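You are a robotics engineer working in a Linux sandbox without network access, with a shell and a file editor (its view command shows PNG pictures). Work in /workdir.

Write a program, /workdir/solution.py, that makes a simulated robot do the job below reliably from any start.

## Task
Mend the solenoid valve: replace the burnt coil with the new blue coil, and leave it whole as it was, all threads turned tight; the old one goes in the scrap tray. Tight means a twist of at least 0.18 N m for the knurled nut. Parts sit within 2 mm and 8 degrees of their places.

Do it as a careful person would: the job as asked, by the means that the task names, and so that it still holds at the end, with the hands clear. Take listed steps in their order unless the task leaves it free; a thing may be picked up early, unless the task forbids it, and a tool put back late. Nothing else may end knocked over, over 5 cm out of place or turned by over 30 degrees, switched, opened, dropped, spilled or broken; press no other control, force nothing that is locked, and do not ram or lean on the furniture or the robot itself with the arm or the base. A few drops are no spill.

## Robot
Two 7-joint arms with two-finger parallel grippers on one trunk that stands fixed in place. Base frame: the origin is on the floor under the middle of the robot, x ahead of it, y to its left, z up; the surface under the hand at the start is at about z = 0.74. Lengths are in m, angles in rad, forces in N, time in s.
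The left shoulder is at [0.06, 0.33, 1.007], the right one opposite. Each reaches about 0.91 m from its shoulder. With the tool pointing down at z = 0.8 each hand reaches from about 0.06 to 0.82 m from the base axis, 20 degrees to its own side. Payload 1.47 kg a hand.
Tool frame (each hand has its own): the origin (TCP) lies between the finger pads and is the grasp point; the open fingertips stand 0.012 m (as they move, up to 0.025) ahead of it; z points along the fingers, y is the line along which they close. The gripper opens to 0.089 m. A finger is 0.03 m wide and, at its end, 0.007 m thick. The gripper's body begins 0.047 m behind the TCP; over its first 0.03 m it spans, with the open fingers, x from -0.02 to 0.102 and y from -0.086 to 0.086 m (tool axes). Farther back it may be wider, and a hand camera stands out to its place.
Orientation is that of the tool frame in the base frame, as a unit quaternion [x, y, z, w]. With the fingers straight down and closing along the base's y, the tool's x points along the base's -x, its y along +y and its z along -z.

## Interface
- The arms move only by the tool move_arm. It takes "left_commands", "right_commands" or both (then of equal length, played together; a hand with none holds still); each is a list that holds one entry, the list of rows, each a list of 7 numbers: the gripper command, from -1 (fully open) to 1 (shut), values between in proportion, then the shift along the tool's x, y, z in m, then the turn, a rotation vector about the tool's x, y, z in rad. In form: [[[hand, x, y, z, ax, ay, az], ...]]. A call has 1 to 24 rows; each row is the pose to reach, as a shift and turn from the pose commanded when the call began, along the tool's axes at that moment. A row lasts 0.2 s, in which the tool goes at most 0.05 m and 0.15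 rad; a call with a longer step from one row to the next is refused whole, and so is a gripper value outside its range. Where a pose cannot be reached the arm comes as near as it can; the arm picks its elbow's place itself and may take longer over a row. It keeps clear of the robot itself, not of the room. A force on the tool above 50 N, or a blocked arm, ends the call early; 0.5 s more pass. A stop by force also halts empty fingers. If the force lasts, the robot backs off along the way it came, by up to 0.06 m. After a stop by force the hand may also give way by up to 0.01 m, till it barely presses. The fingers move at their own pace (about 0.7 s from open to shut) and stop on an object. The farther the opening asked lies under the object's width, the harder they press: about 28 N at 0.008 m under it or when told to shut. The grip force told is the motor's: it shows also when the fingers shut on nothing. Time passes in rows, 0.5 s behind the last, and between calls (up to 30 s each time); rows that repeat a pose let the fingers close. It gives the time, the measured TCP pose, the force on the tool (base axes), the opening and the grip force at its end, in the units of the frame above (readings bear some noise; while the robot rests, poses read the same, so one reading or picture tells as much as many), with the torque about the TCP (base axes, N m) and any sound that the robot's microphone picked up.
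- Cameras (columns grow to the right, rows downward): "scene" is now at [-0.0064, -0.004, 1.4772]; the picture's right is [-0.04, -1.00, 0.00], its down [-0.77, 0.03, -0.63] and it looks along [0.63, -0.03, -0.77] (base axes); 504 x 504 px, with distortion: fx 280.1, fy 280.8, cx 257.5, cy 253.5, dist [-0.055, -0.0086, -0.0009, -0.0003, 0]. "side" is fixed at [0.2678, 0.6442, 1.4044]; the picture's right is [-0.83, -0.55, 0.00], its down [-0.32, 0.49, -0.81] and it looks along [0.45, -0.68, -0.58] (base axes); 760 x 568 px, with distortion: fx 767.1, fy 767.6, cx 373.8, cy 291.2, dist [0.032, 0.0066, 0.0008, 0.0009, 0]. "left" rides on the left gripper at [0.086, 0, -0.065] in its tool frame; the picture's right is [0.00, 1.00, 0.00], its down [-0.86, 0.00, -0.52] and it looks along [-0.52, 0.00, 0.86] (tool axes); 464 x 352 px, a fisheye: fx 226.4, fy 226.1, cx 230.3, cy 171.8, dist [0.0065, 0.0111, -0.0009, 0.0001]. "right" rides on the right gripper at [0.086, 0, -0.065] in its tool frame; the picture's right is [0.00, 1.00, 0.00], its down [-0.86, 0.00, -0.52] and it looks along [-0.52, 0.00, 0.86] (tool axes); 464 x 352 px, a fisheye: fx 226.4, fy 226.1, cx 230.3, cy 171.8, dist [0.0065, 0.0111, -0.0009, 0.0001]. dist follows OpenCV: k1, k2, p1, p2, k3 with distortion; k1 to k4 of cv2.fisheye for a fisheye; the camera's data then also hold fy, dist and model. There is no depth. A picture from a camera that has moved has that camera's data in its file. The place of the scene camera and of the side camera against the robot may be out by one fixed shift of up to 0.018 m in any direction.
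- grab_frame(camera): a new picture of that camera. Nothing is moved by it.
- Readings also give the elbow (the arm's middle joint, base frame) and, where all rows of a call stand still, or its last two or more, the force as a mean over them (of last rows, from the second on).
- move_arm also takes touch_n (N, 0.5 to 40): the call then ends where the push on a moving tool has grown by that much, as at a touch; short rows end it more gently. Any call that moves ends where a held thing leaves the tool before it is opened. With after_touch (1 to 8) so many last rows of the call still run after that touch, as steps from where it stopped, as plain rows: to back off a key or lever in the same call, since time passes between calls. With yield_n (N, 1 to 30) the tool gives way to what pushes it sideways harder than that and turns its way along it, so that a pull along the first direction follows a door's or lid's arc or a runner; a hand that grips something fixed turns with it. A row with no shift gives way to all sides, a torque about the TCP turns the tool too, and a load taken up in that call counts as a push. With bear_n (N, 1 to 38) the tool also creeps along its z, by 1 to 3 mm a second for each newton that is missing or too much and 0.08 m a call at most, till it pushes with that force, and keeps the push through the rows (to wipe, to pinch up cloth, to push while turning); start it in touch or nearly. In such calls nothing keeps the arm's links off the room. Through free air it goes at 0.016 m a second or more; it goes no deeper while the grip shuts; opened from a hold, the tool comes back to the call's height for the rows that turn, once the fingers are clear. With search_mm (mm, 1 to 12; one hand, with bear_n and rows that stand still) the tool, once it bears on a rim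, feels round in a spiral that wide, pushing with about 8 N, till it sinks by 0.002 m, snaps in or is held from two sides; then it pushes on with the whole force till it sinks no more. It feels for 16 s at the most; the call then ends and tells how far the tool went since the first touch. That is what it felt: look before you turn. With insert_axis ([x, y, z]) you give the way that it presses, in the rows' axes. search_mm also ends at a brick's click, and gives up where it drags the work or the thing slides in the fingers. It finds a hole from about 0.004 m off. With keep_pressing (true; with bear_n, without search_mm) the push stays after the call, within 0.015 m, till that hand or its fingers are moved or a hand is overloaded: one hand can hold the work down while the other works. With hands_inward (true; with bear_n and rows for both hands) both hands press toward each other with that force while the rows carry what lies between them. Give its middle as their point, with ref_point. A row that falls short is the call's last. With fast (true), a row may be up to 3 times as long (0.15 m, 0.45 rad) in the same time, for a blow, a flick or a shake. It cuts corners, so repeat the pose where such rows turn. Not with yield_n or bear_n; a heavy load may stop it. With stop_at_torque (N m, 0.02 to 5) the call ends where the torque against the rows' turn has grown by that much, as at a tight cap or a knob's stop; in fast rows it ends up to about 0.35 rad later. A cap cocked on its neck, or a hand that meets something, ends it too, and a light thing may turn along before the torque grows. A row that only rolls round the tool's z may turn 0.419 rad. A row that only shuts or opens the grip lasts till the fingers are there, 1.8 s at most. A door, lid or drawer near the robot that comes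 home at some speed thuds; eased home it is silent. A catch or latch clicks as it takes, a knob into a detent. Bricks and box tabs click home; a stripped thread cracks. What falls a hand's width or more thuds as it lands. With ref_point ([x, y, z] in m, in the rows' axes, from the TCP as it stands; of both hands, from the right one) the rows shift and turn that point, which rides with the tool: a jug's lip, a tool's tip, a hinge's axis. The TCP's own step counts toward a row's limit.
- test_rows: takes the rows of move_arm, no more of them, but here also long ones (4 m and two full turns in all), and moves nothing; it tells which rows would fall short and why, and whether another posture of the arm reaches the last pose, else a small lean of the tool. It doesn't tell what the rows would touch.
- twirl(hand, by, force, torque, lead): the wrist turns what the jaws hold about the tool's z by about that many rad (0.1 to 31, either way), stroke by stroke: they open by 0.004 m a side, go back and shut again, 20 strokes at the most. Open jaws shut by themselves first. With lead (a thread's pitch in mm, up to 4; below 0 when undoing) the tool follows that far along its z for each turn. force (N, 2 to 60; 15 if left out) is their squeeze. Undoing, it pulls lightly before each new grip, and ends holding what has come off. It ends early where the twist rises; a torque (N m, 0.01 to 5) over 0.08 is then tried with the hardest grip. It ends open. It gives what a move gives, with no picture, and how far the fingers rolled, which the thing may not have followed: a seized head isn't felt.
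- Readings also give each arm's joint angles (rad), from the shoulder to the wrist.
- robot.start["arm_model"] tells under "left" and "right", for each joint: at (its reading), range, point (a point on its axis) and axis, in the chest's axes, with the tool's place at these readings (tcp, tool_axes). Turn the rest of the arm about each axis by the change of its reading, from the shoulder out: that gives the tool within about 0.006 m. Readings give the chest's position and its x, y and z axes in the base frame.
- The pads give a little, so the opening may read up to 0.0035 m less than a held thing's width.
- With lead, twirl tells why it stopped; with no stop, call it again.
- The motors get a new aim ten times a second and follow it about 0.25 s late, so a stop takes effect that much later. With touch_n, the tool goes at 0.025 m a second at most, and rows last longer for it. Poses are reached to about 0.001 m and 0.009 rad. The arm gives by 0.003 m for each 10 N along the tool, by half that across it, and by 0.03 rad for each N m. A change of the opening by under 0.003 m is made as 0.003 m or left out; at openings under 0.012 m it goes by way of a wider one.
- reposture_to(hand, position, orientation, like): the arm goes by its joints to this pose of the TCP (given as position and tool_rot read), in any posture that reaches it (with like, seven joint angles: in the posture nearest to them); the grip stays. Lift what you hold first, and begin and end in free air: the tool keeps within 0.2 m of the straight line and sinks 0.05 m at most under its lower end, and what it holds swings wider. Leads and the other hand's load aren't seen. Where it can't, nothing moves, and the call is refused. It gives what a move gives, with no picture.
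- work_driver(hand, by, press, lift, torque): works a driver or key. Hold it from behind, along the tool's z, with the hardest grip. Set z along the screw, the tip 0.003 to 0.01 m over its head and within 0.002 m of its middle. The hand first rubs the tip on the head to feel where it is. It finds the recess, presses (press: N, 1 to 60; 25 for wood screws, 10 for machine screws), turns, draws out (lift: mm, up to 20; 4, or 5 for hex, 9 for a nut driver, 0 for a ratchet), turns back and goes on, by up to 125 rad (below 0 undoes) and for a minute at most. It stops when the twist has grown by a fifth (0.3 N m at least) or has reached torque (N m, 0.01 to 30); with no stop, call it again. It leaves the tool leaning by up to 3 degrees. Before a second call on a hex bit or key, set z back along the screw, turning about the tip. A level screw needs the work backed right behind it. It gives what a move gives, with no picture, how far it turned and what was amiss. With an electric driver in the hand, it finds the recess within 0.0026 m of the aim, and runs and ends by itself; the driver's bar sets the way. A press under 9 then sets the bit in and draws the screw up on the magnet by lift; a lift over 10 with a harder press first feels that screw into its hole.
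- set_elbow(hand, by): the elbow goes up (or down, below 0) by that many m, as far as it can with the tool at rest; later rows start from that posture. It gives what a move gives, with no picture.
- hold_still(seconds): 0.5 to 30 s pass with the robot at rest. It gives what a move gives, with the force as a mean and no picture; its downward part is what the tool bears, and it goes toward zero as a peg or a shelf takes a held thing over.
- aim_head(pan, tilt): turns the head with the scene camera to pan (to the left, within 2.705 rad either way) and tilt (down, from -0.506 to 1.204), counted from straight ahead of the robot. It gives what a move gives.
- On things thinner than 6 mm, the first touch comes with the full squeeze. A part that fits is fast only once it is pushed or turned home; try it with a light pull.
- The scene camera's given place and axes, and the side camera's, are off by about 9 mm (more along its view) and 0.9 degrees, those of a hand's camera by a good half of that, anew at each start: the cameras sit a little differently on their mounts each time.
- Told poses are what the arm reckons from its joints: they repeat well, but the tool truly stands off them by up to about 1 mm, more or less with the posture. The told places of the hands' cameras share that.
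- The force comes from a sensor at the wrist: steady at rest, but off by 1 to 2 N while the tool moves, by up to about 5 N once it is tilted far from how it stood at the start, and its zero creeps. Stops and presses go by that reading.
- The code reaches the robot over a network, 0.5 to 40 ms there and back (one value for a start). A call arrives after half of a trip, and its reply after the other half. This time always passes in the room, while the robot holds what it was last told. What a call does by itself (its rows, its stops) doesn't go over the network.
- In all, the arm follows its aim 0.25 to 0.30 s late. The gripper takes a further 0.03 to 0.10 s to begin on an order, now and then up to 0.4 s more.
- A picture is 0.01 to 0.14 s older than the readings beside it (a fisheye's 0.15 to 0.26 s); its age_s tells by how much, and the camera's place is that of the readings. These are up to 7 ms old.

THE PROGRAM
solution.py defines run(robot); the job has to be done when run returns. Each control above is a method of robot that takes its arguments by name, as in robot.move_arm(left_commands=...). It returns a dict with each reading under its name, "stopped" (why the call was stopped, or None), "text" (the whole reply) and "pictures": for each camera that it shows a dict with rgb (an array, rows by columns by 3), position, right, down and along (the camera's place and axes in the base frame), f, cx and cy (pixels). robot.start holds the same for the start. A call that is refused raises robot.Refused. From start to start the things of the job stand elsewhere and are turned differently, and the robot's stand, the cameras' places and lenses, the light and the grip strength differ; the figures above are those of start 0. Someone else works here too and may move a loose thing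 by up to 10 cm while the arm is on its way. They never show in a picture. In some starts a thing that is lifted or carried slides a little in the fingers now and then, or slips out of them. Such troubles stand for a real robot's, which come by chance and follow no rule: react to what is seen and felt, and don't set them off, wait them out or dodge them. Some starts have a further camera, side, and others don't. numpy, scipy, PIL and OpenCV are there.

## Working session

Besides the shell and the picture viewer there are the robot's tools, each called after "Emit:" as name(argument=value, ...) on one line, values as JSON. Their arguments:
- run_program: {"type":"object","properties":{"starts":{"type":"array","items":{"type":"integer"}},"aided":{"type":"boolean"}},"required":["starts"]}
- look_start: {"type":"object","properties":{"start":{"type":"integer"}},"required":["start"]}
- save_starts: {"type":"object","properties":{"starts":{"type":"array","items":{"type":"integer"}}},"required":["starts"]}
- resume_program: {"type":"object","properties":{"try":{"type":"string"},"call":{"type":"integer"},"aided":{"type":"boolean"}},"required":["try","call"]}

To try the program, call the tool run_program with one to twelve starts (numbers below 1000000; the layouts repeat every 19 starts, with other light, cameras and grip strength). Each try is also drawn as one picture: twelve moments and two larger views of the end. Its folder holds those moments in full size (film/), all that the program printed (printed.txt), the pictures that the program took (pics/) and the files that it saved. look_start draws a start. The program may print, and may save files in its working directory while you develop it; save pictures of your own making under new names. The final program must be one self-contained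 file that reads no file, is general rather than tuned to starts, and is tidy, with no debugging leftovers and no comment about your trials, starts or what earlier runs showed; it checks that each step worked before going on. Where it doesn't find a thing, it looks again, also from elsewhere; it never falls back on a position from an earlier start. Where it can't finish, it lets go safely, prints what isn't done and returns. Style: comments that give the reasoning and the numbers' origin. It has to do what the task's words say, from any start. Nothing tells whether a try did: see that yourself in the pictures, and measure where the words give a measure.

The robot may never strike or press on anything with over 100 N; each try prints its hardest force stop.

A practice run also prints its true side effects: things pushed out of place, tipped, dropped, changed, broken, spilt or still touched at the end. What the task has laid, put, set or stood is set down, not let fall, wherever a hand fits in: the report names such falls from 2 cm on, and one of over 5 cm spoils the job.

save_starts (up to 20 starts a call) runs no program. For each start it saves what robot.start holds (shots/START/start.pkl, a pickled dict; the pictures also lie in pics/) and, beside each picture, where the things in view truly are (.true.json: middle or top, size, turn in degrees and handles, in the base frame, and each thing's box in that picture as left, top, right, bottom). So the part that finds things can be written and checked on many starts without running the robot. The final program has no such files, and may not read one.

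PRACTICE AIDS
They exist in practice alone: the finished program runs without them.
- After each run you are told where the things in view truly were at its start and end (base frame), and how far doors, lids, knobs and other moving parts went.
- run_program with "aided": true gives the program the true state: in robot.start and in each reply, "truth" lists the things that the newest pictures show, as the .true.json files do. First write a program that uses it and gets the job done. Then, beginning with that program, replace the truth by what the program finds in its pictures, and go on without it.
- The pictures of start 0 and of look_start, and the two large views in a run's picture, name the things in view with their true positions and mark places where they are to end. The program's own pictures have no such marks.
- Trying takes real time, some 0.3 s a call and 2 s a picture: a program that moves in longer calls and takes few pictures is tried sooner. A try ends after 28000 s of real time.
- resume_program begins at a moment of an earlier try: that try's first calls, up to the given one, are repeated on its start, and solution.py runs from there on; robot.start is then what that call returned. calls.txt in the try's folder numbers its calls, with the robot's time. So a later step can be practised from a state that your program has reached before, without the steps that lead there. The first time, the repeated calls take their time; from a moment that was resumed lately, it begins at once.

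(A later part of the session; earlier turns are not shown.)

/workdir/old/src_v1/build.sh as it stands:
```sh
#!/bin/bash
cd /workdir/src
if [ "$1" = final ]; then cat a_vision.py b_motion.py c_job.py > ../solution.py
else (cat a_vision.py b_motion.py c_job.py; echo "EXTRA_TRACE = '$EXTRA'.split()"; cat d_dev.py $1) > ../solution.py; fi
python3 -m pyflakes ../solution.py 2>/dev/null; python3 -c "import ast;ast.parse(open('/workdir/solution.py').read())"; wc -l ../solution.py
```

```bash
cd /workdir && ls -la . src dev && wc -l src/*.py && cat src/build.sh
```

```text
.:
total 120
drwxr-xr-x  9 agent agent  4096 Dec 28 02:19 .
drwxr-xr-x 22 root  root   4096 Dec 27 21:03 ..
drwxr-xr-x  2 agent agent  4096 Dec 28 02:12 dev
drwxr-xr-x  3 agent agent  4096 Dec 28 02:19 old
drwxr-xr-x  2 agent agent  4096 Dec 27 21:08 pics
drwxr-xr-x 48 agent agent  4096 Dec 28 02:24 runs
drwxr-xr-x 21 agent agent  4096 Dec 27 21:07 shots
-rw-r--r--  1 agent agent 83124 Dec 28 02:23 solution.py
drwxr-xr-x  2 agent agent  4096 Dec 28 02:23 src
drwxr-xr-x  3 agent agent  4096 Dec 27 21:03 start0

dev:
total 68
drwxr-xr-x 2 agent agent 4096 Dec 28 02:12 .
drwxr-xr-x 9 agent agent 4096 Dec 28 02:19 ..
-rw-r--r-- 1 agent agent 4068 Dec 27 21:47 base.py
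-rw-r--r-- 1 agent agent 2516 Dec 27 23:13 caltest.py
-rw-r--r-- 1 agent agent 1671 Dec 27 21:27 cam.py
-rw-r--r-- 1 agent agent  346 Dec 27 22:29 data.py
-rw-r--r-- 1 agent agent 1106 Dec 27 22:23 kin.py
-rwxr-xr-x 1 agent agent  354 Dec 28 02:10 lg.sh
-rw-r--r-- 1 agent agent  642 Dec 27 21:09 mont.py
-rw-r--r-- 1 agent agent 6943 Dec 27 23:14 mounts.pkl
-rw-r--r-- 1 agent agent 1081 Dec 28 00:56 ov.py
-rw-r--r-- 1 agent agent 3107 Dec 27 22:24 s_motion.py
-rw-r--r-- 1 agent agent  698 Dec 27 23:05 sheet.py
-rw-r--r-- 1 agent agent  791 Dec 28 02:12 state.py
-rw-r--r-- 1 agent agent 5498 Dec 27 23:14 v0.py

src:
total 104
drwxr-xr-x 2 agent agent  4096 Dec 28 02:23 .
drwxr-xr-x 9 agent agent  4096 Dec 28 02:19 ..
-rw-r--r-- 1 agent agent 18468 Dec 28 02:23 a_vision.py
-rw-r--r-- 1 agent agent 11227 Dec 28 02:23 b_motion.py
-rwxr-xr-x 1 agent agent   312 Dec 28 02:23 build.sh
-rw-r--r-- 1 agent agent 18733 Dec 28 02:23 c_bench.py
-rw-r--r-- 1 agent agent 25991 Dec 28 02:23 c_job.py
-rw-r--r-- 1 agent agent  8705 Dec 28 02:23 d_dev.py
  360 src/a_vision.py
  218 src/b_motion.py
  348 src/c_bench.py
  503 src/c_job.py
  156 src/d_dev.py
 1585 total
#!/bin/bash
cd /workdir/src
F="a_vision.py b_motion.py c_bench.py c_job.py"
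if [ "$1" = final ]; then cat $F > ../solution.py
else cat $F d_dev.py $1 > ../solution.py; fi
python3 -m pyflakes ../solution.py 2>/dev/null; python3 -c "import ast;ast.parse(open('/workdir/solution.py').read())"; wc -l ../solution.py
```

```bash
cd /workdir && cat src/a_vision.py
```

```text
"""Mend the solenoid valve: swap its burnt coil for the new blue one.

The valve has two stems. Each carries a coil and a seal ring; a bridge lies across both and two
knurled nuts hold it down. Nuts, bridge and the burnt coil's ring are laid on the table, the
burnt coil goes into the scrap tray, and all is put back in reverse order around the new coil.

The fits leave about a millimetre, less than the cameras' told places are good for. So each hand
camera is first calibrated on the two nuts, and each part is measured before it is taken and again
in the fingers. Lengths are in m, angles in rad, places in the base frame.
"""
from collections import namedtuple
from functools import lru_cache
from itertools import product

import cv2
import numpy as np
from scipy import ndimage
from scipy.optimize import least_squares, minimize
from scipy.spatial import ConvexHull
from scipy.spatial.transform import Rotation

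PI = np.pi
DEGREE = PI / 180
UP = np.array([0.0, 0.0, 1.0])

# The valve's measures; heights count from the table.
STEM_GAP = 0.072
BODY_TOP = 0.040
STUD_TOP = 0.100
PITCH = 0.00125  # an M8 thread


class Mishap(Exception):
    """A step went wrong in a way that a new look and a new try may put right."""


class Stuck(Exception):
    """The job cannot go on."""


def wrap(angle):
    return (angle + PI) % (2 * PI) - PI


def heading(angle):
    return np.array([np.cos(angle), np.sin(angle), 0.0])


def spin(angle):
    return np.c_[heading(angle), heading(angle + PI / 2), UP]


def direction(vector):
    return np.arctan2(vector[1], vector[0])


def apart(a, b):
    """The distance of two places as seen from above."""
    return np.hypot(a[0] - b[0], a[1] - b[1])


def at_height(place, z):
    return np.array([place[0], place[1], z])


# ---------------------------------------------------------------------------------- seeing

# For each colour: a mix of red, green and blue that is high for it but not for grey or the table;
# its ranges of log(red / green) and log(blue / green), which shading leaves alone; its brightest green.
COLOURS = {
    'brass': ((0, 1, -1), (-0.12, 0.6), (-9, -0.6), 999),
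    'red': ((1, -1, 0), (0.5, 9), (-0.5, 0.4), 999),
    'blue': ((-0.5, -0.5, 1), (-9, -0.15), (0.35, 9), 999),
    'green': ((-1.3, 1, -0.1), (-9, -0.42), (-9, -0.1), 999),
    'brown': ((1, -0.6, -0.6), (0.08, 0.5), (-0.6, -0.03), 80),
    'table': ((-1, 1, 0), (-0.33, -0.04), (-0.25, 0.02), 999),
}
TABLE_RGB = 100 * np.exp([-0.15, 0, -0.11])  # the table's green under a light that leaves paper white

# The part of the table that is searched and mapped, as a grid of cells.
CELL = 0.0025
GRID = np.dstack(np.meshgrid(np.arange(0.2, 1.0, CELL), np.arange(-0.6, 0.7, CELL), 0.0, indexing='ij'))


def tint(rgb, colour):
    """How much of a colour there is. Gamma is undone, so that blur does not shift an edge."""
    return (rgb / 100) ** 2.2 @ np.float32(COLOURS[colour][0])


def matches(rgb, colour):
    _, reds, blues, brightest = COLOURS[colour]
    red, green, blue = np.moveaxis(np.log(rgb + 1), -1, 0)
    lit = (rgb.max(-1) > 14) & (rgb[..., 1] < brightest)  # darker pixels are mostly grain
    return lit & (reds[0] < red - green) & (red - green < reds[1]) & (blues[0] < blue - green) & (blue - green < blues[1])


def white_balance(table_pixels):
    """Gains that undo a camera's colour cast, from pixels that mostly show the table."""
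    return np.float32(TABLE_RGB / np.maximum(np.median(table_pixels.reshape(-1, 3), axis=0), 1))


def told_axes(picture):
    return np.c_[picture['right'], picture['down'], picture['along']]


def cells(places):
    """The grid's indices for places."""
    index = np.rint((np.asarray(places)[..., :2] - GRID[0, 0, :2]) / CELL).astype(int)
    return tuple(np.moveaxis(np.clip(index, 0, np.array(GRID.shape[:2]) - 1), -1, 0))


class Shot:
    """A picture, with the place and axes (right, down, along) of the camera that took it."""

    def __init__(self, picture, gain, position, axes):
        self.lens, self.position, self.axes = picture, np.array(position), axes
        self.rgb = picture['rgb'].astype(np.float32) * gain

    def pixels(self, points):
        x, y, z = np.moveaxis((points - self.position) @ self.axes, -1, 0)
        k = self.lens['dist']
        off_axis = np.hypot(x, y) + 1e-12
        angle = np.arctan2(off_axis, z)
        if self.lens['model'] == 'fisheye':
            scale = angle * np.polyval([*k[3::-1], 1], angle ** 2) / off_axis
            u, v = x * scale, y * scale
        else:
            scale = np.tan(np.minimum(angle, 1.1)) / off_axis  # farther out the lens model folds back
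            x, y = x * scale, y * scale
            r2 = x * x + y * y
            scale = np.polyval([k[4], k[1], k[0], 1], r2) + 2 * (k[2] * y + k[3] * x)
            u, v = x * scale + k[3] * r2, y * scale + k[2] * r2
        return np.stack([self.lens['f'] * u + self.lens['cx'], self.lens['fy'] * v + self.lens['cy']], -1)

    def sample(self, points):
        """The colours seen towards a 2-d array of points; black outside the picture."""
        return cv2.remap(self.rgb, self.pixels(points).astype(np.float32), None, cv2.INTER_LINEAR)

    def onto(self, points, z):
        """Where the lines of sight through the points meet the height z."""
        sight = points - self.position
        return self.position + sight * (z - self.position[2]) / sight[..., 2:]

    def patches(self, colour, z, least):
        """Patches of a colour, taken to lie at height z: (middle, area, direction of the long side)."""
        mask = matches(self.sample(GRID + z * UP), colour).astype(np.uint8)
        mask = cv2.morphologyEx(mask, cv2.MORPH_CLOSE, np.ones((3, 3), np.uint8))
        found = []
        for contour in cv2.findContours(mask.T.copy(), cv2.RETR_EXTERNAL, cv2.CHAIN_APPROX_NONE)[0]:
            area = (cv2.contourArea(contour) + len(contour) / 2) * CELL ** 2
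            if area > least:
                middle, sides, angle = cv2.minAreaRect(contour)
                place = at_height(GRID[0, 0, :2] + CELL * np.array(middle), z)
                found.append((place, area, angle * DEGREE + (sides[1] > sides[0]) * PI / 2))
        return sorted(found, key=lambda patch: -patch[1])


def rim(radius, z, wall=0.0, x=0.0):
    """Edge points of a round top face, or of a hole in it if the radius is negative.

    A row is the point, its level normal away from the material, and how far down the outline
    moves where the wall under the edge faces the camera (0 if the edge itself stays distinct).
    """
    outward = np.array([heading(a) for a in np.arange(48) * PI / 24])
    return np.c_[abs(radius) * outward + [x, 0, z], np.sign(radius) * outward, np.full(48, wall)]


def side(start, end, z, wall, count):
    """Edge points, as in rim, along a straight side that has the material on its left."""
    normal = heading(direction(np.subtract(end, start)) - PI / 2)
    return np.array([[*point, z, *normal, wall] for point in np.linspace(start, end, count)])


def cylinder(radius, zs):
    return np.array([at_height(radius * heading(a), z) for a in np.arange(16) * PI / 8 for z in zs])


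def box(xs, ys, zs):
    return np.array(list(product(xs, ys, zs)))


class Part:
    """What a kind of part looks like and where it can be held, in its own axes.

    Their origin is its foot, the middle of its underside.
    """

    def __init__(self, colour, edges, solids, period, tips, grips, pinch=0.008):
        self.colour, self.edges, self.solids = colour, np.vstack(edges), solids
        self.period = period  # the turn after which it looks the same; 0 if it is round
        self.tips = tips  # the fingertips' height when it stands upright and is held by its first grip
        self.grips = grips  # (point, line along which the fingers close or None for any diameter, width)
        self.pinch = pinch  # how far under its width the jaws are sent; from 8 mm on they press hardest
        self.width, self.face = grips[0][2], self.edges[0, 2]  # it is found by the face at that height
        lattice = np.mgrid[-0.06:0.06:0.002, -0.02:0.021:0.002, 0:0.05:0.002].reshape(3, -1).T
        inside = [np.all(np.c_[lattice, np.ones(len(lattice))] @ ConvexHull(solid).equations.T < 1e-6, axis=1) for solid in solids]
        self.points = np.vstack([lattice[np.any(inside, axis=0)], *solids])
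        self.middle, self.radius = self.points.mean(0), np.linalg.norm(self.points[:, :2], axis=1).max()

    def outline(self, shot, foot, yaw):
        points, normals = foot + self.edges[:, :3] @ spin(yaw).T, self.edges[:, 3:6] @ spin(yaw).T
        facing = np.sum((shot.position - points) * normals, axis=1) > 0
        return points - np.outer(facing * self.edges[:, 6], UP), normals

    def search(self, shot, foot, span, yaws):
        """The best match of the upright part's outline within span of foot, to 1 mm: (score, foot, yaw)."""
        z, step = foot[2] + self.face, 0.001
        half = int(1.1 * self.radius / step) + 15
        n = int(span / step) + half
        i, j = np.mgrid[-n:n + 1, -n:n + 1]
        rgb = shot.sample(at_height(foot, z) + step * np.dstack([i, j, 0 * i]))
        level, mask = np.maximum(tint(rgb, self.colour), 0), matches(rgb, self.colour).astype(np.float32)
        best = (-np.inf, foot, yaws[0])
        for yaw in yaws:
            points, normals = self.outline(shot, foot, yaw)
            inner, outer = bands = np.zeros((2, 2 * half + 1, 2 * half + 1), np.float32)
            for band, shift in zip(bands, (-0.0015, 0.0015)):
                index = np.rint((shot.onto(points + shift * normals, z) - foot)[:, :2] / step).astype(int) + half
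                np.add.at(band, tuple(np.clip(index, 0, 2 * half).T), 1 / len(index))
            inside, outside, share = (cv2.matchTemplate(image, band, cv2.TM_CCORR)
                                      for image, band in ((level, inner), (level, outer), (mask, inner)))
            score = share * (inside - outside) / (inside + 0.01)
            a, b = np.unravel_index(score.argmax(), score.shape)
            if score[a, b] > best[0]:
                best = (score[a, b], foot + step * np.array([a + half - n, b + half - n, 0]), yaw)
        return best

    def refine(self, shot, foot, yaw, may_turn):
        """Fits the outline to the picture's edges: (share of it that fits, foot, yaw)."""
        steps, rows = np.linspace(-0.003, 0.003, 61), np.arange(len(self.edges))
        swell = 0.0  # sharpening and glare move all edges outward or inward alike
        stiffness = np.array([0.01, 0.01, 0.0003 if may_turn else 100, 1]) ** 2
        for reach in (0.0015, 0.001, 0.0007, 0.0007):
            points, normals = self.outline(shot, foot, yaw)
            rgb = shot.sample(points[:, None] + normals[:, None] * (steps + swell)[:, None])
            level = tint(rgb, self.colour)
            fall = -ndimage.gaussian_filter1d(level, 3, axis=1, order=1)
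            edge = np.argmax(fall * np.exp(-(steps / reach) ** 2 / 8), axis=1)
            inner, outer = (rows, np.maximum(edge - 12, 0)), (rows, np.minimum(edge + 12, 60))
            contrast = (level[inner] - level[outer]) / max(np.median(level[:, 15]), 0.005)
            distinct = matches(rgb[inner], self.colour) * np.clip(2 * contrast, 0, 1)
            # How far each edge point moves along its normal with x, y, yaw and swell.
            effect = np.c_[normals[:, :2], np.cross(points - foot, normals)[:, 2], 1 + 0 * rows]
            change = np.zeros(4)
            for _ in range(6):
                weight = distinct / (1 + (2 * (steps[edge] - effect @ change) / reach) ** 2) ** 2
                change = np.linalg.solve(effect.T * weight @ effect + np.diag(stiffness),
                                         effect.T * weight @ steps[edge] - stiffness * [0, 0, 0, swell])
            foot, yaw, swell = foot + at_height(change, 0), yaw + change[2], swell + change[3]
        return weight.mean(), foot, yaw

    def measure(self, shot, foot, yaw, span, swing=0.0):
        """The upright part within span and swing of a guess, at the guess's height; None if there is none."""
        count = int(min(swing, self.period / 2) / (4 * DEGREE))
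        score, foot, yaw = self.search(shot, foot, span, yaw + 4 * DEGREE * np.arange(-count, count + 1))
        share, foot, yaw = self.refine(shot, foot, yaw, count > 0)
        return Sighting(foot, yaw, score * share) if score > 0.3 and share > 0.2 else None

    def measure_height(self, shot, foot, yaw):
        """As measure, for a part that is on the upright line through foot, at a height within 15 mm.

        Seen at a slant, a change of height looks like a shift towards the camera or away from it.
        """
        for span in (0.015, 0.003, 0.003):
            seen = self.measure(shot, foot, yaw, span)
            if not seen:
                return None
            sight = foot + self.face * UP - shot.position
            foot = foot - UP * sight[2] * ((seen.foot - foot) @ sight) / (sight[:2] @ sight[:2])
        return seen

    def find_pose(self, shots, middle):
        """Any pose near middle, by how well the part covers its colour in all shots: (overlap, foot, axes)."""
        windows = []
        for shot in shots:
            zoom = 32 * np.linalg.norm(middle - shot.position) / (shot.lens['f'] * (self.radius + 0.004))
            origin = 48 - zoom * shot.pixels(middle)
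            rgb = cv2.warpAffine(shot.rgb, np.c_[zoom * np.eye(2), origin], (96, 96))
            windows.append((shot, zoom, origin, ndimage.binary_fill_holes(ndimage.binary_closing(matches(rgb, self.colour), iterations=2))))
        centres = [(shot, (np.array(ndimage.center_of_mass(mask))[::-1] - origin) / zoom) for shot, zoom, origin, mask in windows if mask.any()]
        if len(centres) > 1:
            middle = least_squares(lambda place: np.ravel([shot.pixels(place) - centre for shot, centre in centres]), middle, loss='soft_l1').x

        def pose(change, seed):  # a unit is 1 mm or 0.05 rad
            axes = Rotation.from_rotvec(0.05 * change[3:]).as_matrix() @ seed
            return middle + 0.001 * change[:3] - axes @ self.middle, axes

        def misfit(change, seed):
            (foot, axes), overlaps = pose(change, seed), []
            for shot, zoom, origin, mask in windows:
                drawn = np.zeros((96, 96), np.uint8)
                for solid in self.solids:
                    corners = np.int32(16 * (zoom * shot.pixels(foot + solid @ axes.T) + origin))
                    cv2.fillConvexPoly(drawn, cv2.convexHull(corners), 1, shift=4)
                overlaps.append(np.sum(mask & drawn) / max(np.sum(mask | drawn), 1))
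            return 1 - np.mean(overlaps)

        def improve(change, seed, rounds):
            simplex = change + np.vstack([np.zeros(6), 4 * np.eye(6)])
            found = minimize(misfit, change, (seed,), 'Nelder-Mead', options=dict(initial_simplex=simplex, maxfev=rounds))
            return found.fun, found.x, seed

        # Each face of a cube may be the one that is up; the best yaws for each are followed further.
        fits = []
        for face in Rotation.from_rotvec(PI / 2 * np.array([(0, 0, 0), (2, 0, 0), (1, 0, 0), (-1, 0, 0), (0, 1, 0), (0, -1, 0)])).as_matrix():
            seeds = sorted((spin(yaw) @ face for yaw in np.arange(24) * PI / 12), key=lambda seed: misfit(np.zeros(6), seed))
            fits += [improve(np.zeros(6), seed, 120) for seed in seeds[:2]]
        fits = [improve(change, seed, 300) for _, change, seed in sorted(fits, key=lambda fit: fit[0])[:4]]
        least, change, seed = min(fits, key=lambda fit: fit[0])
        return 1 - least, *pose(change, seed)


Sighting = namedtuple('Sighting', 'foot yaw quality')


def coil(colour):
    """A coil is 39 mm across, less the chamfer of its top; its connector points along its own x."""
    connector = [side((0.021, -0.008), (0.031, -0.008), 0.019, 0.017, 12), side((0.031, 0.008), (0.021, 0.008), 0.019, 0.017, 12),
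                 side((0.0325, -0.006), (0.0325, 0.006), 0.019, 0.017, 8)]
    return Part(colour, [rim(0.0184, 0.042), rim(-0.0074, 0.042), *connector],
                [cylinder(0.0195, (0, 0.042)), box((0.018, 0.0325), (-0.008, 0.008), (0.002, 0.019))],
                2 * PI, 0.024, [((0, 0, z), None, 0.039) for z in (0.021, 0.031, 0.011)])


def bridge():
    """Its plate is 112 by 34 mm; the handle hides the middle of the long sides."""
    half = [rim(-0.005, 0.005, x=STEM_GAP / 2), side((0.018, -0.017), (0.048, -0.017), 0.005, 0.005, 12),
            side((0.056, -0.009), (0.056, 0.009), 0.005, 0.005, 12), side((0.048, 0.017), (0.018, 0.017), 0.005, 0.005, 12)]
    return Part('red', half + [edges * [-1, -1, 1, -1, -1, 1, 1] for edges in half],
                [box((-0.056, 0.056), (-0.017, 0.017), (0, 0.005)), box((-0.007, 0.007), (-0.017, 0.017), (0.005, 0.023))], PI, 0.008,
                [((0, y, 0.016), (1, 0, 0), 0.014) for y in (0, -0.01, 0.01)] + [((x, 0, 0.0025), (0, 1, 0), 0.034) for x in (0, -0.035, 0.035)])


# A nut stands on a narrow collar under its knurl. The rubber ring is pinched lightly, so that it stays round.
NUT = Part('brass', [rim(0.0135, 0.016), rim(-0.0046, 0.016)], [cylinder(0.014, (0.004, 0.016)), cylinder(0.009, (0, 0.004))],
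           0, 0.003, [((0, 0, 0.010), None, 0.028)])
UPTURNED_NUT = Part('brass', [rim(-0.0046, 0.016), rim(0.0088, 0.016), rim(0.0135, 0.012)], NUT.solids, 0, 0.003, NUT.grips)
RING = Part('green', [rim(0.0135, 0.005, 0.004), rim(-0.007, 0.005)], [cylinder(0.0135, (0, 0.005))],
            0, 0.0008, [((0, 0, 0.0025), None, 0.028)], pinch=0.0025)
BRIDGE, NEW_COIL, OLD_COIL = bridge(), coil('blue'), coil('brown')

# The stack on a stem, from the body up.
RING_SEAT = BODY_TOP + NEW_COIL.face
BRIDGE_SEAT = RING_SEAT + RING.face
NUT_SEAT = BRIDGE_SEAT + BRIDGE.face
NUT_TOP = NUT_SEAT + NUT.face


def find_nuts(shot, z):
    """The tops, at height z, of two brass patches a stem gap apart with red between them.

    The leaflet's drawings of the valve are smaller than life, so they do not pass.
    """
    patches = [place for place, area, _ in shot.patches('brass', z, 0.0002) if area < 0.0015]
    for k, a in enumerate(patches):
        for b in patches[:k]:
            between = np.linspace(a, b, 21)[None, 7:14]
            if abs(apart(a, b) - STEM_GAP) < 0.012 and matches(shot.sample(between), 'red').mean() > 0.5:
                return np.array(sorted([a, b], key=lambda place: place[1]))
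    return None
```

```bash
cd /workdir && cat src/b_motion.py
```

```text
# ---------------------------------------------------------------------------------- moving

WIDEST = 0.089
NEAREST, REACH = 0.26, 0.638  # of Arm.stretch; the elbow is straight at 0.649


def hand_axes(yaw, tilt=0.0):
    """The tool's axes with the fingers down. At yaw 0 they close along y, the camera towards the
    robot. Tilt turns them about the line along which they close; above 0 it raises the camera."""
    cos, sin = np.cos(tilt), np.sin(tilt)
    return spin(yaw) @ [[-cos, 0, -sin], [0, 1, 0], [sin, 0, -cos]]


def fingertips(opening):
    """How far the tips stand ahead of the TCP: 12 mm when open, 25 mm at most, on 55 mm links."""
    return np.sqrt(0.055 ** 2 - (opening / 2 - 0.009) ** 2) - 0.030


@lru_cache
def finger_points(opening):
    """Points, in the tool's axes, of the fingers and their links."""
    tip, inner = fingertips(opening), opening / 2
    profile = [(inner, tip), (inner + 0.007, tip), (inner, tip - 0.012), (inner + 0.013, tip - 0.012), (inner, tip - 0.025),
               *((y, tip - 0.04) for y in inner + np.linspace(0.015, 0.035, 4))]
    return np.array([(x, y * sign, z) for x in np.linspace(-0.015, 0.015, 7) for y, z in profile for sign in (-1, 1)])


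# The gripper's body with its camera, as the maker gives it, and the wrist behind it.
BODY_POINTS = np.vstack([box(np.linspace(-0.02, 0.102, 16), np.linspace(-0.086, 0.086, 22), [-0.047]),
                         box((-0.02, 0.102), np.linspace(-0.086, 0.086, 12), [-0.077]), cylinder(0.05, np.linspace(-0.08, -0.24, 7))])


class Arm:
    """One arm with its camera. Rows count from the commanded pose, so that pose is kept here."""

    def __init__(self, robot, side):
        self.robot, self.side, self.reading = robot, side, robot.start
        self.inward = -1 if side == 'left' else 1
        self.shoulder = np.array(robot.start['chest position']) + robot.start['arm_model'][side]['point'][0]
        self.opening, self.parked = WIDEST, False
        self.held = self.held_width = self.offset = self.turn = None  # see attach
        self.gain = self.stems = None
        picture = robot.start['pictures'][side]
        # The camera's place from the TCP and the turn to add to its told axes, both in those axes.
        self.told_mount = np.r_[told_axes(picture).T @ (picture['position'] - self.read('position')), 0, 0, 0]
        self.mount = self.told_mount
        self.rebase()

    def read(self, name):
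        return np.array(self.reading[f'{self.side}_{name}'])

    def set_pose(self, place, axes):
        self.place, self.axes = place, axes
        if self.held:
            self.held.foot, self.held.axes = place + axes @ self.offset, axes @ self.turn

    def rebase(self):
        """Takes the measured pose for the commanded one."""
        self.set_pose(self.read('position'), Rotation.from_quat(self.read('tool_rot')).as_matrix())
        by_wrist = self.bearing(self.place) + PI - self.inward * self.read('joint angles')[6]
        self.yaw = by_wrist + wrap(direction(self.axes[:, 1]) - PI / 2 - by_wrist)
        self.tilt = np.arctan2(self.axes[2, 0], -self.axes[2, 2])

    def attach(self, thing):
        """From now on the thing rides with the hand: notes its foot and its axes in the tool's axes."""
        self.held, self.held_width = thing, self.read('grip_width')
        self.offset, self.turn = (thing.foot - self.place) @ self.axes, self.axes.T @ thing.axes

    def points(self):
        """The hand and what it holds, in the tool's axes."""
        load = [self.offset + self.held.part.points[::-9] @ self.turn.T] if self.held else []
        return np.vstack([finger_points(self.opening), BODY_POINTS, *load])

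    def bearing(self, place):
        return direction(place - self.shoulder)

    def roll(self, place, yaw):
        """Yaw counted from the arm's own plane. The wrist's stop lies within 25 degrees of 0."""
        return (yaw - self.bearing(place)) % (2 * PI)

    def unwound(self, place, yaw):
        """The same yaw, counted so that turning to it does not cross the wrist's stop."""
        return self.bearing(place) + self.roll(place, yaw)

    def awkwardness(self, place, yaw):
        """0 with the camera on the inner side of the arm, where the posture is easiest."""
        return abs(self.roll(place, yaw) - PI - self.inward * PI / 2)

    def stretch(self, place, yaw=0.0, tilt=0.0):
        """From shoulder to wrist, which lies 0.247 behind the TCP and 0.076 off the fingers' line."""
        span = (place - self.shoulder) @ hand_axes(yaw, tilt)
        return np.hypot(span[..., 2] - 0.247, np.hypot(span[..., 0], span[..., 1]) - 0.076)

    def most_tilt(self, place, yaw):
        """The wrist tilts the hand far only in the arm's own plane."""
        return (61 if abs(self.roll(place, yaw) - PI) < 25 * DEGREE else 31) * DEGREE

    def reaches(self, place, yaw, tilt=0.0):
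        return (abs(self.roll(place, yaw) - PI) <= 141 * DEGREE and abs(tilt) < self.most_tilt(place, yaw)
                and NEAREST <= self.stretch(place, yaw, tilt) <= REACH)

    def within_reach(self, place, yaw=0.0, tilt=0.0):
        """The place itself, or the nearest one at its height that the arm reaches."""
        for _ in range(300):
            stretch = self.stretch(place, yaw, tilt)
            if NEAREST <= stretch <= REACH:
                break
            place = place + 0.002 * np.sign(NEAREST - stretch) * heading(self.bearing(place))
        return place

    def play(self, poses, **options):
        """Runs through poses (opening, place, yaw, tilt); True if a touch or twist asked for ended it."""
        rows = []
        for opening, place, yaw, tilt in poses:
            turn = Rotation.from_matrix(self.axes.T @ hand_axes(yaw, tilt)).as_rotvec()
            rows.append(np.r_[np.clip(1 - 2 * opening / WIDEST, -1, 1), (place - self.place) @ self.axes, turn].tolist())
        self.reading = self.robot.move_arm(**{f'{self.side}_commands': [rows]}, **options)
        self.opening, place, self.yaw, self.tilt = poses[-1]
        self.set_pose(place, hand_axes(self.yaw, self.tilt))
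        self.parked, stopped = False, self.reading['stopped']
        if stopped or 'bear_n' in options:
            self.rebase()
        if self.held and (self.read('grip_width') < self.held_width - 0.0015 or 'left the tool' in (stopped or '')):
            thing, self.held = self.held, None
            raise thing.went_astray('slipped out of the fingers')
        if stopped and not options:
            raise Mishap(f'the {self.side} arm was stopped')
        return bool(stopped)

    def follow(self, stations, rest=0, **options):
        """Goes straight from one pose (x, y, z, yaw, tilt) to the next, in rows of at most 40 mm
        and 0.135 rad, and stays at the last for rest rows."""
        steps = [np.r_[self.place, self.yaw, self.tilt]]
        for station in stations:
            way = station - steps[-1]
            count = int(max(np.linalg.norm(way[:3]) / 0.04, np.linalg.norm(way[3:]) / 0.135)) + 1
            steps += list(np.linspace(steps[-1], station, count + 1)[1:])
        poses = [(self.opening, step[:3], step[3], step[4]) for step in steps[1:] + rest * steps[-1:]]
        return any(self.play(poses[k:k + 24], **options) for k in range(0, len(poses), 24))

    def move(self, place, yaw=None, tilt=None, **options):
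        return self.follow([np.r_[place, self.yaw if yaw is None else yaw, self.tilt if tilt is None else tilt]], **options)

    def settle(self, place, yaw, tilt=0.0):
        """Goes to a pose and takes out what play in the joints and long ways have left: to 0.3 mm."""
        for _ in range(4):
            self.move(place, yaw, tilt, rest=2)
            self.rebase()
            if np.linalg.norm(self.place - place) < 0.0003 and np.hypot(self.yaw - yaw, self.tilt - tilt) < 0.005:
                return
        if np.linalg.norm(self.place - place) > 0.002:
            raise Mishap(f'the {self.side} arm fell short')

    def rise(self, by, force):
        """Moves straight up (or down) until it feels that force; True if it did."""
        return self.move(self.place + by * UP, touch_n=force)

    def grip(self, opening):
        self.play([(opening, self.place, self.yaw, self.tilt)])

    def park(self):
        """Goes high and to its own side, out of the scene camera's view. The elbow is brought up
        into the arm's plane: only from there does the first joint allow the whole table."""
        place = at_height(self.shoulder + [0.39, -0.02 * self.inward, 0], 1.06)
        turn = Rotation.from_matrix(hand_axes(self.bearing(place) + PI + self.inward * PI / 2))
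        self.reading = self.robot.reposture_to(hand=self.side, position=place.tolist(), orientation=turn.as_quat().tolist(),
                                               like=[-0.05, -0.30, 0, 2.08, 0, 1.36, -PI / 2])
        self.rebase()
        self.parked = True

    def snap(self):
        """A picture and the TCP's place. Two still rows outlast the picture's age."""
        self.move(self.place, rest=1)
        self.rebase()
        picture = self.robot.grab_frame(camera=self.side)['pictures'][self.side]
        if self.gain is None:
            self.gain = white_balance(picture['rgb'][20:150, 60:-60])
        return picture, self.place

    def camera(self, picture, place, mount):
        axes = told_axes(picture)
        return place + axes @ mount[:3], axes @ Rotation.from_rotvec(mount[3:]).as_matrix()

    def shot(self, picture, place):
        return Shot(picture, self.gain, *self.camera(picture, place, self.mount))

    def look(self):
        return self.shot(*self.snap())

    def calibrate(self, snaps, z):
        """Fits the camera's mount and the stems' places so that all pictures show the nuts' tops,
        at height z, on the stems. Returns the number of sightings that agree to 1 mm."""
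        sightings = []
        for picture, place in snaps:
            shot = self.shot(picture, place)
            for k, stem in enumerate(self.stems):
                seen = NUT.measure(shot, at_height(stem, z - NUT.face), 0.0, 0.025)
                if seen:
                    sightings.append((picture, place, k, (seen.foot + NUT.face * UP - shot.position) @ shot.axes))

        def misses(unknowns):
            found = []
            for picture, place, k, sight in sightings:
                position, axes = self.camera(picture, place, unknowns[:6])
                sight = axes @ sight
                found.append((position + sight * (z - position[2]) / sight[2])[:2] - unknowns[6:].reshape(2, 2)[k])
            return np.reshape(found, (-1, 2))

        def residuals(unknowns):
            # Each term is divided by its likely error; the mount's is the one the maker states.
            return np.r_[misses(unknowns).ravel() / 0.0003, (unknowns[:6] - self.told_mount) / np.repeat([0.006, 0.01], 3),
                         (apart(unknowns[6:8], unknowns[8:]) - STEM_GAP) / 0.0002]

        best = least_squares(residuals, np.r_[self.mount, self.stems[:, :2].ravel()], loss='soft_l1', x_scale=0.001).x
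        self.mount, self.stems = best[:6], np.c_[best[6:].reshape(2, 2), [0, 0]]
        return np.sum(np.linalg.norm(misses(best), axis=1) < 0.001)
```

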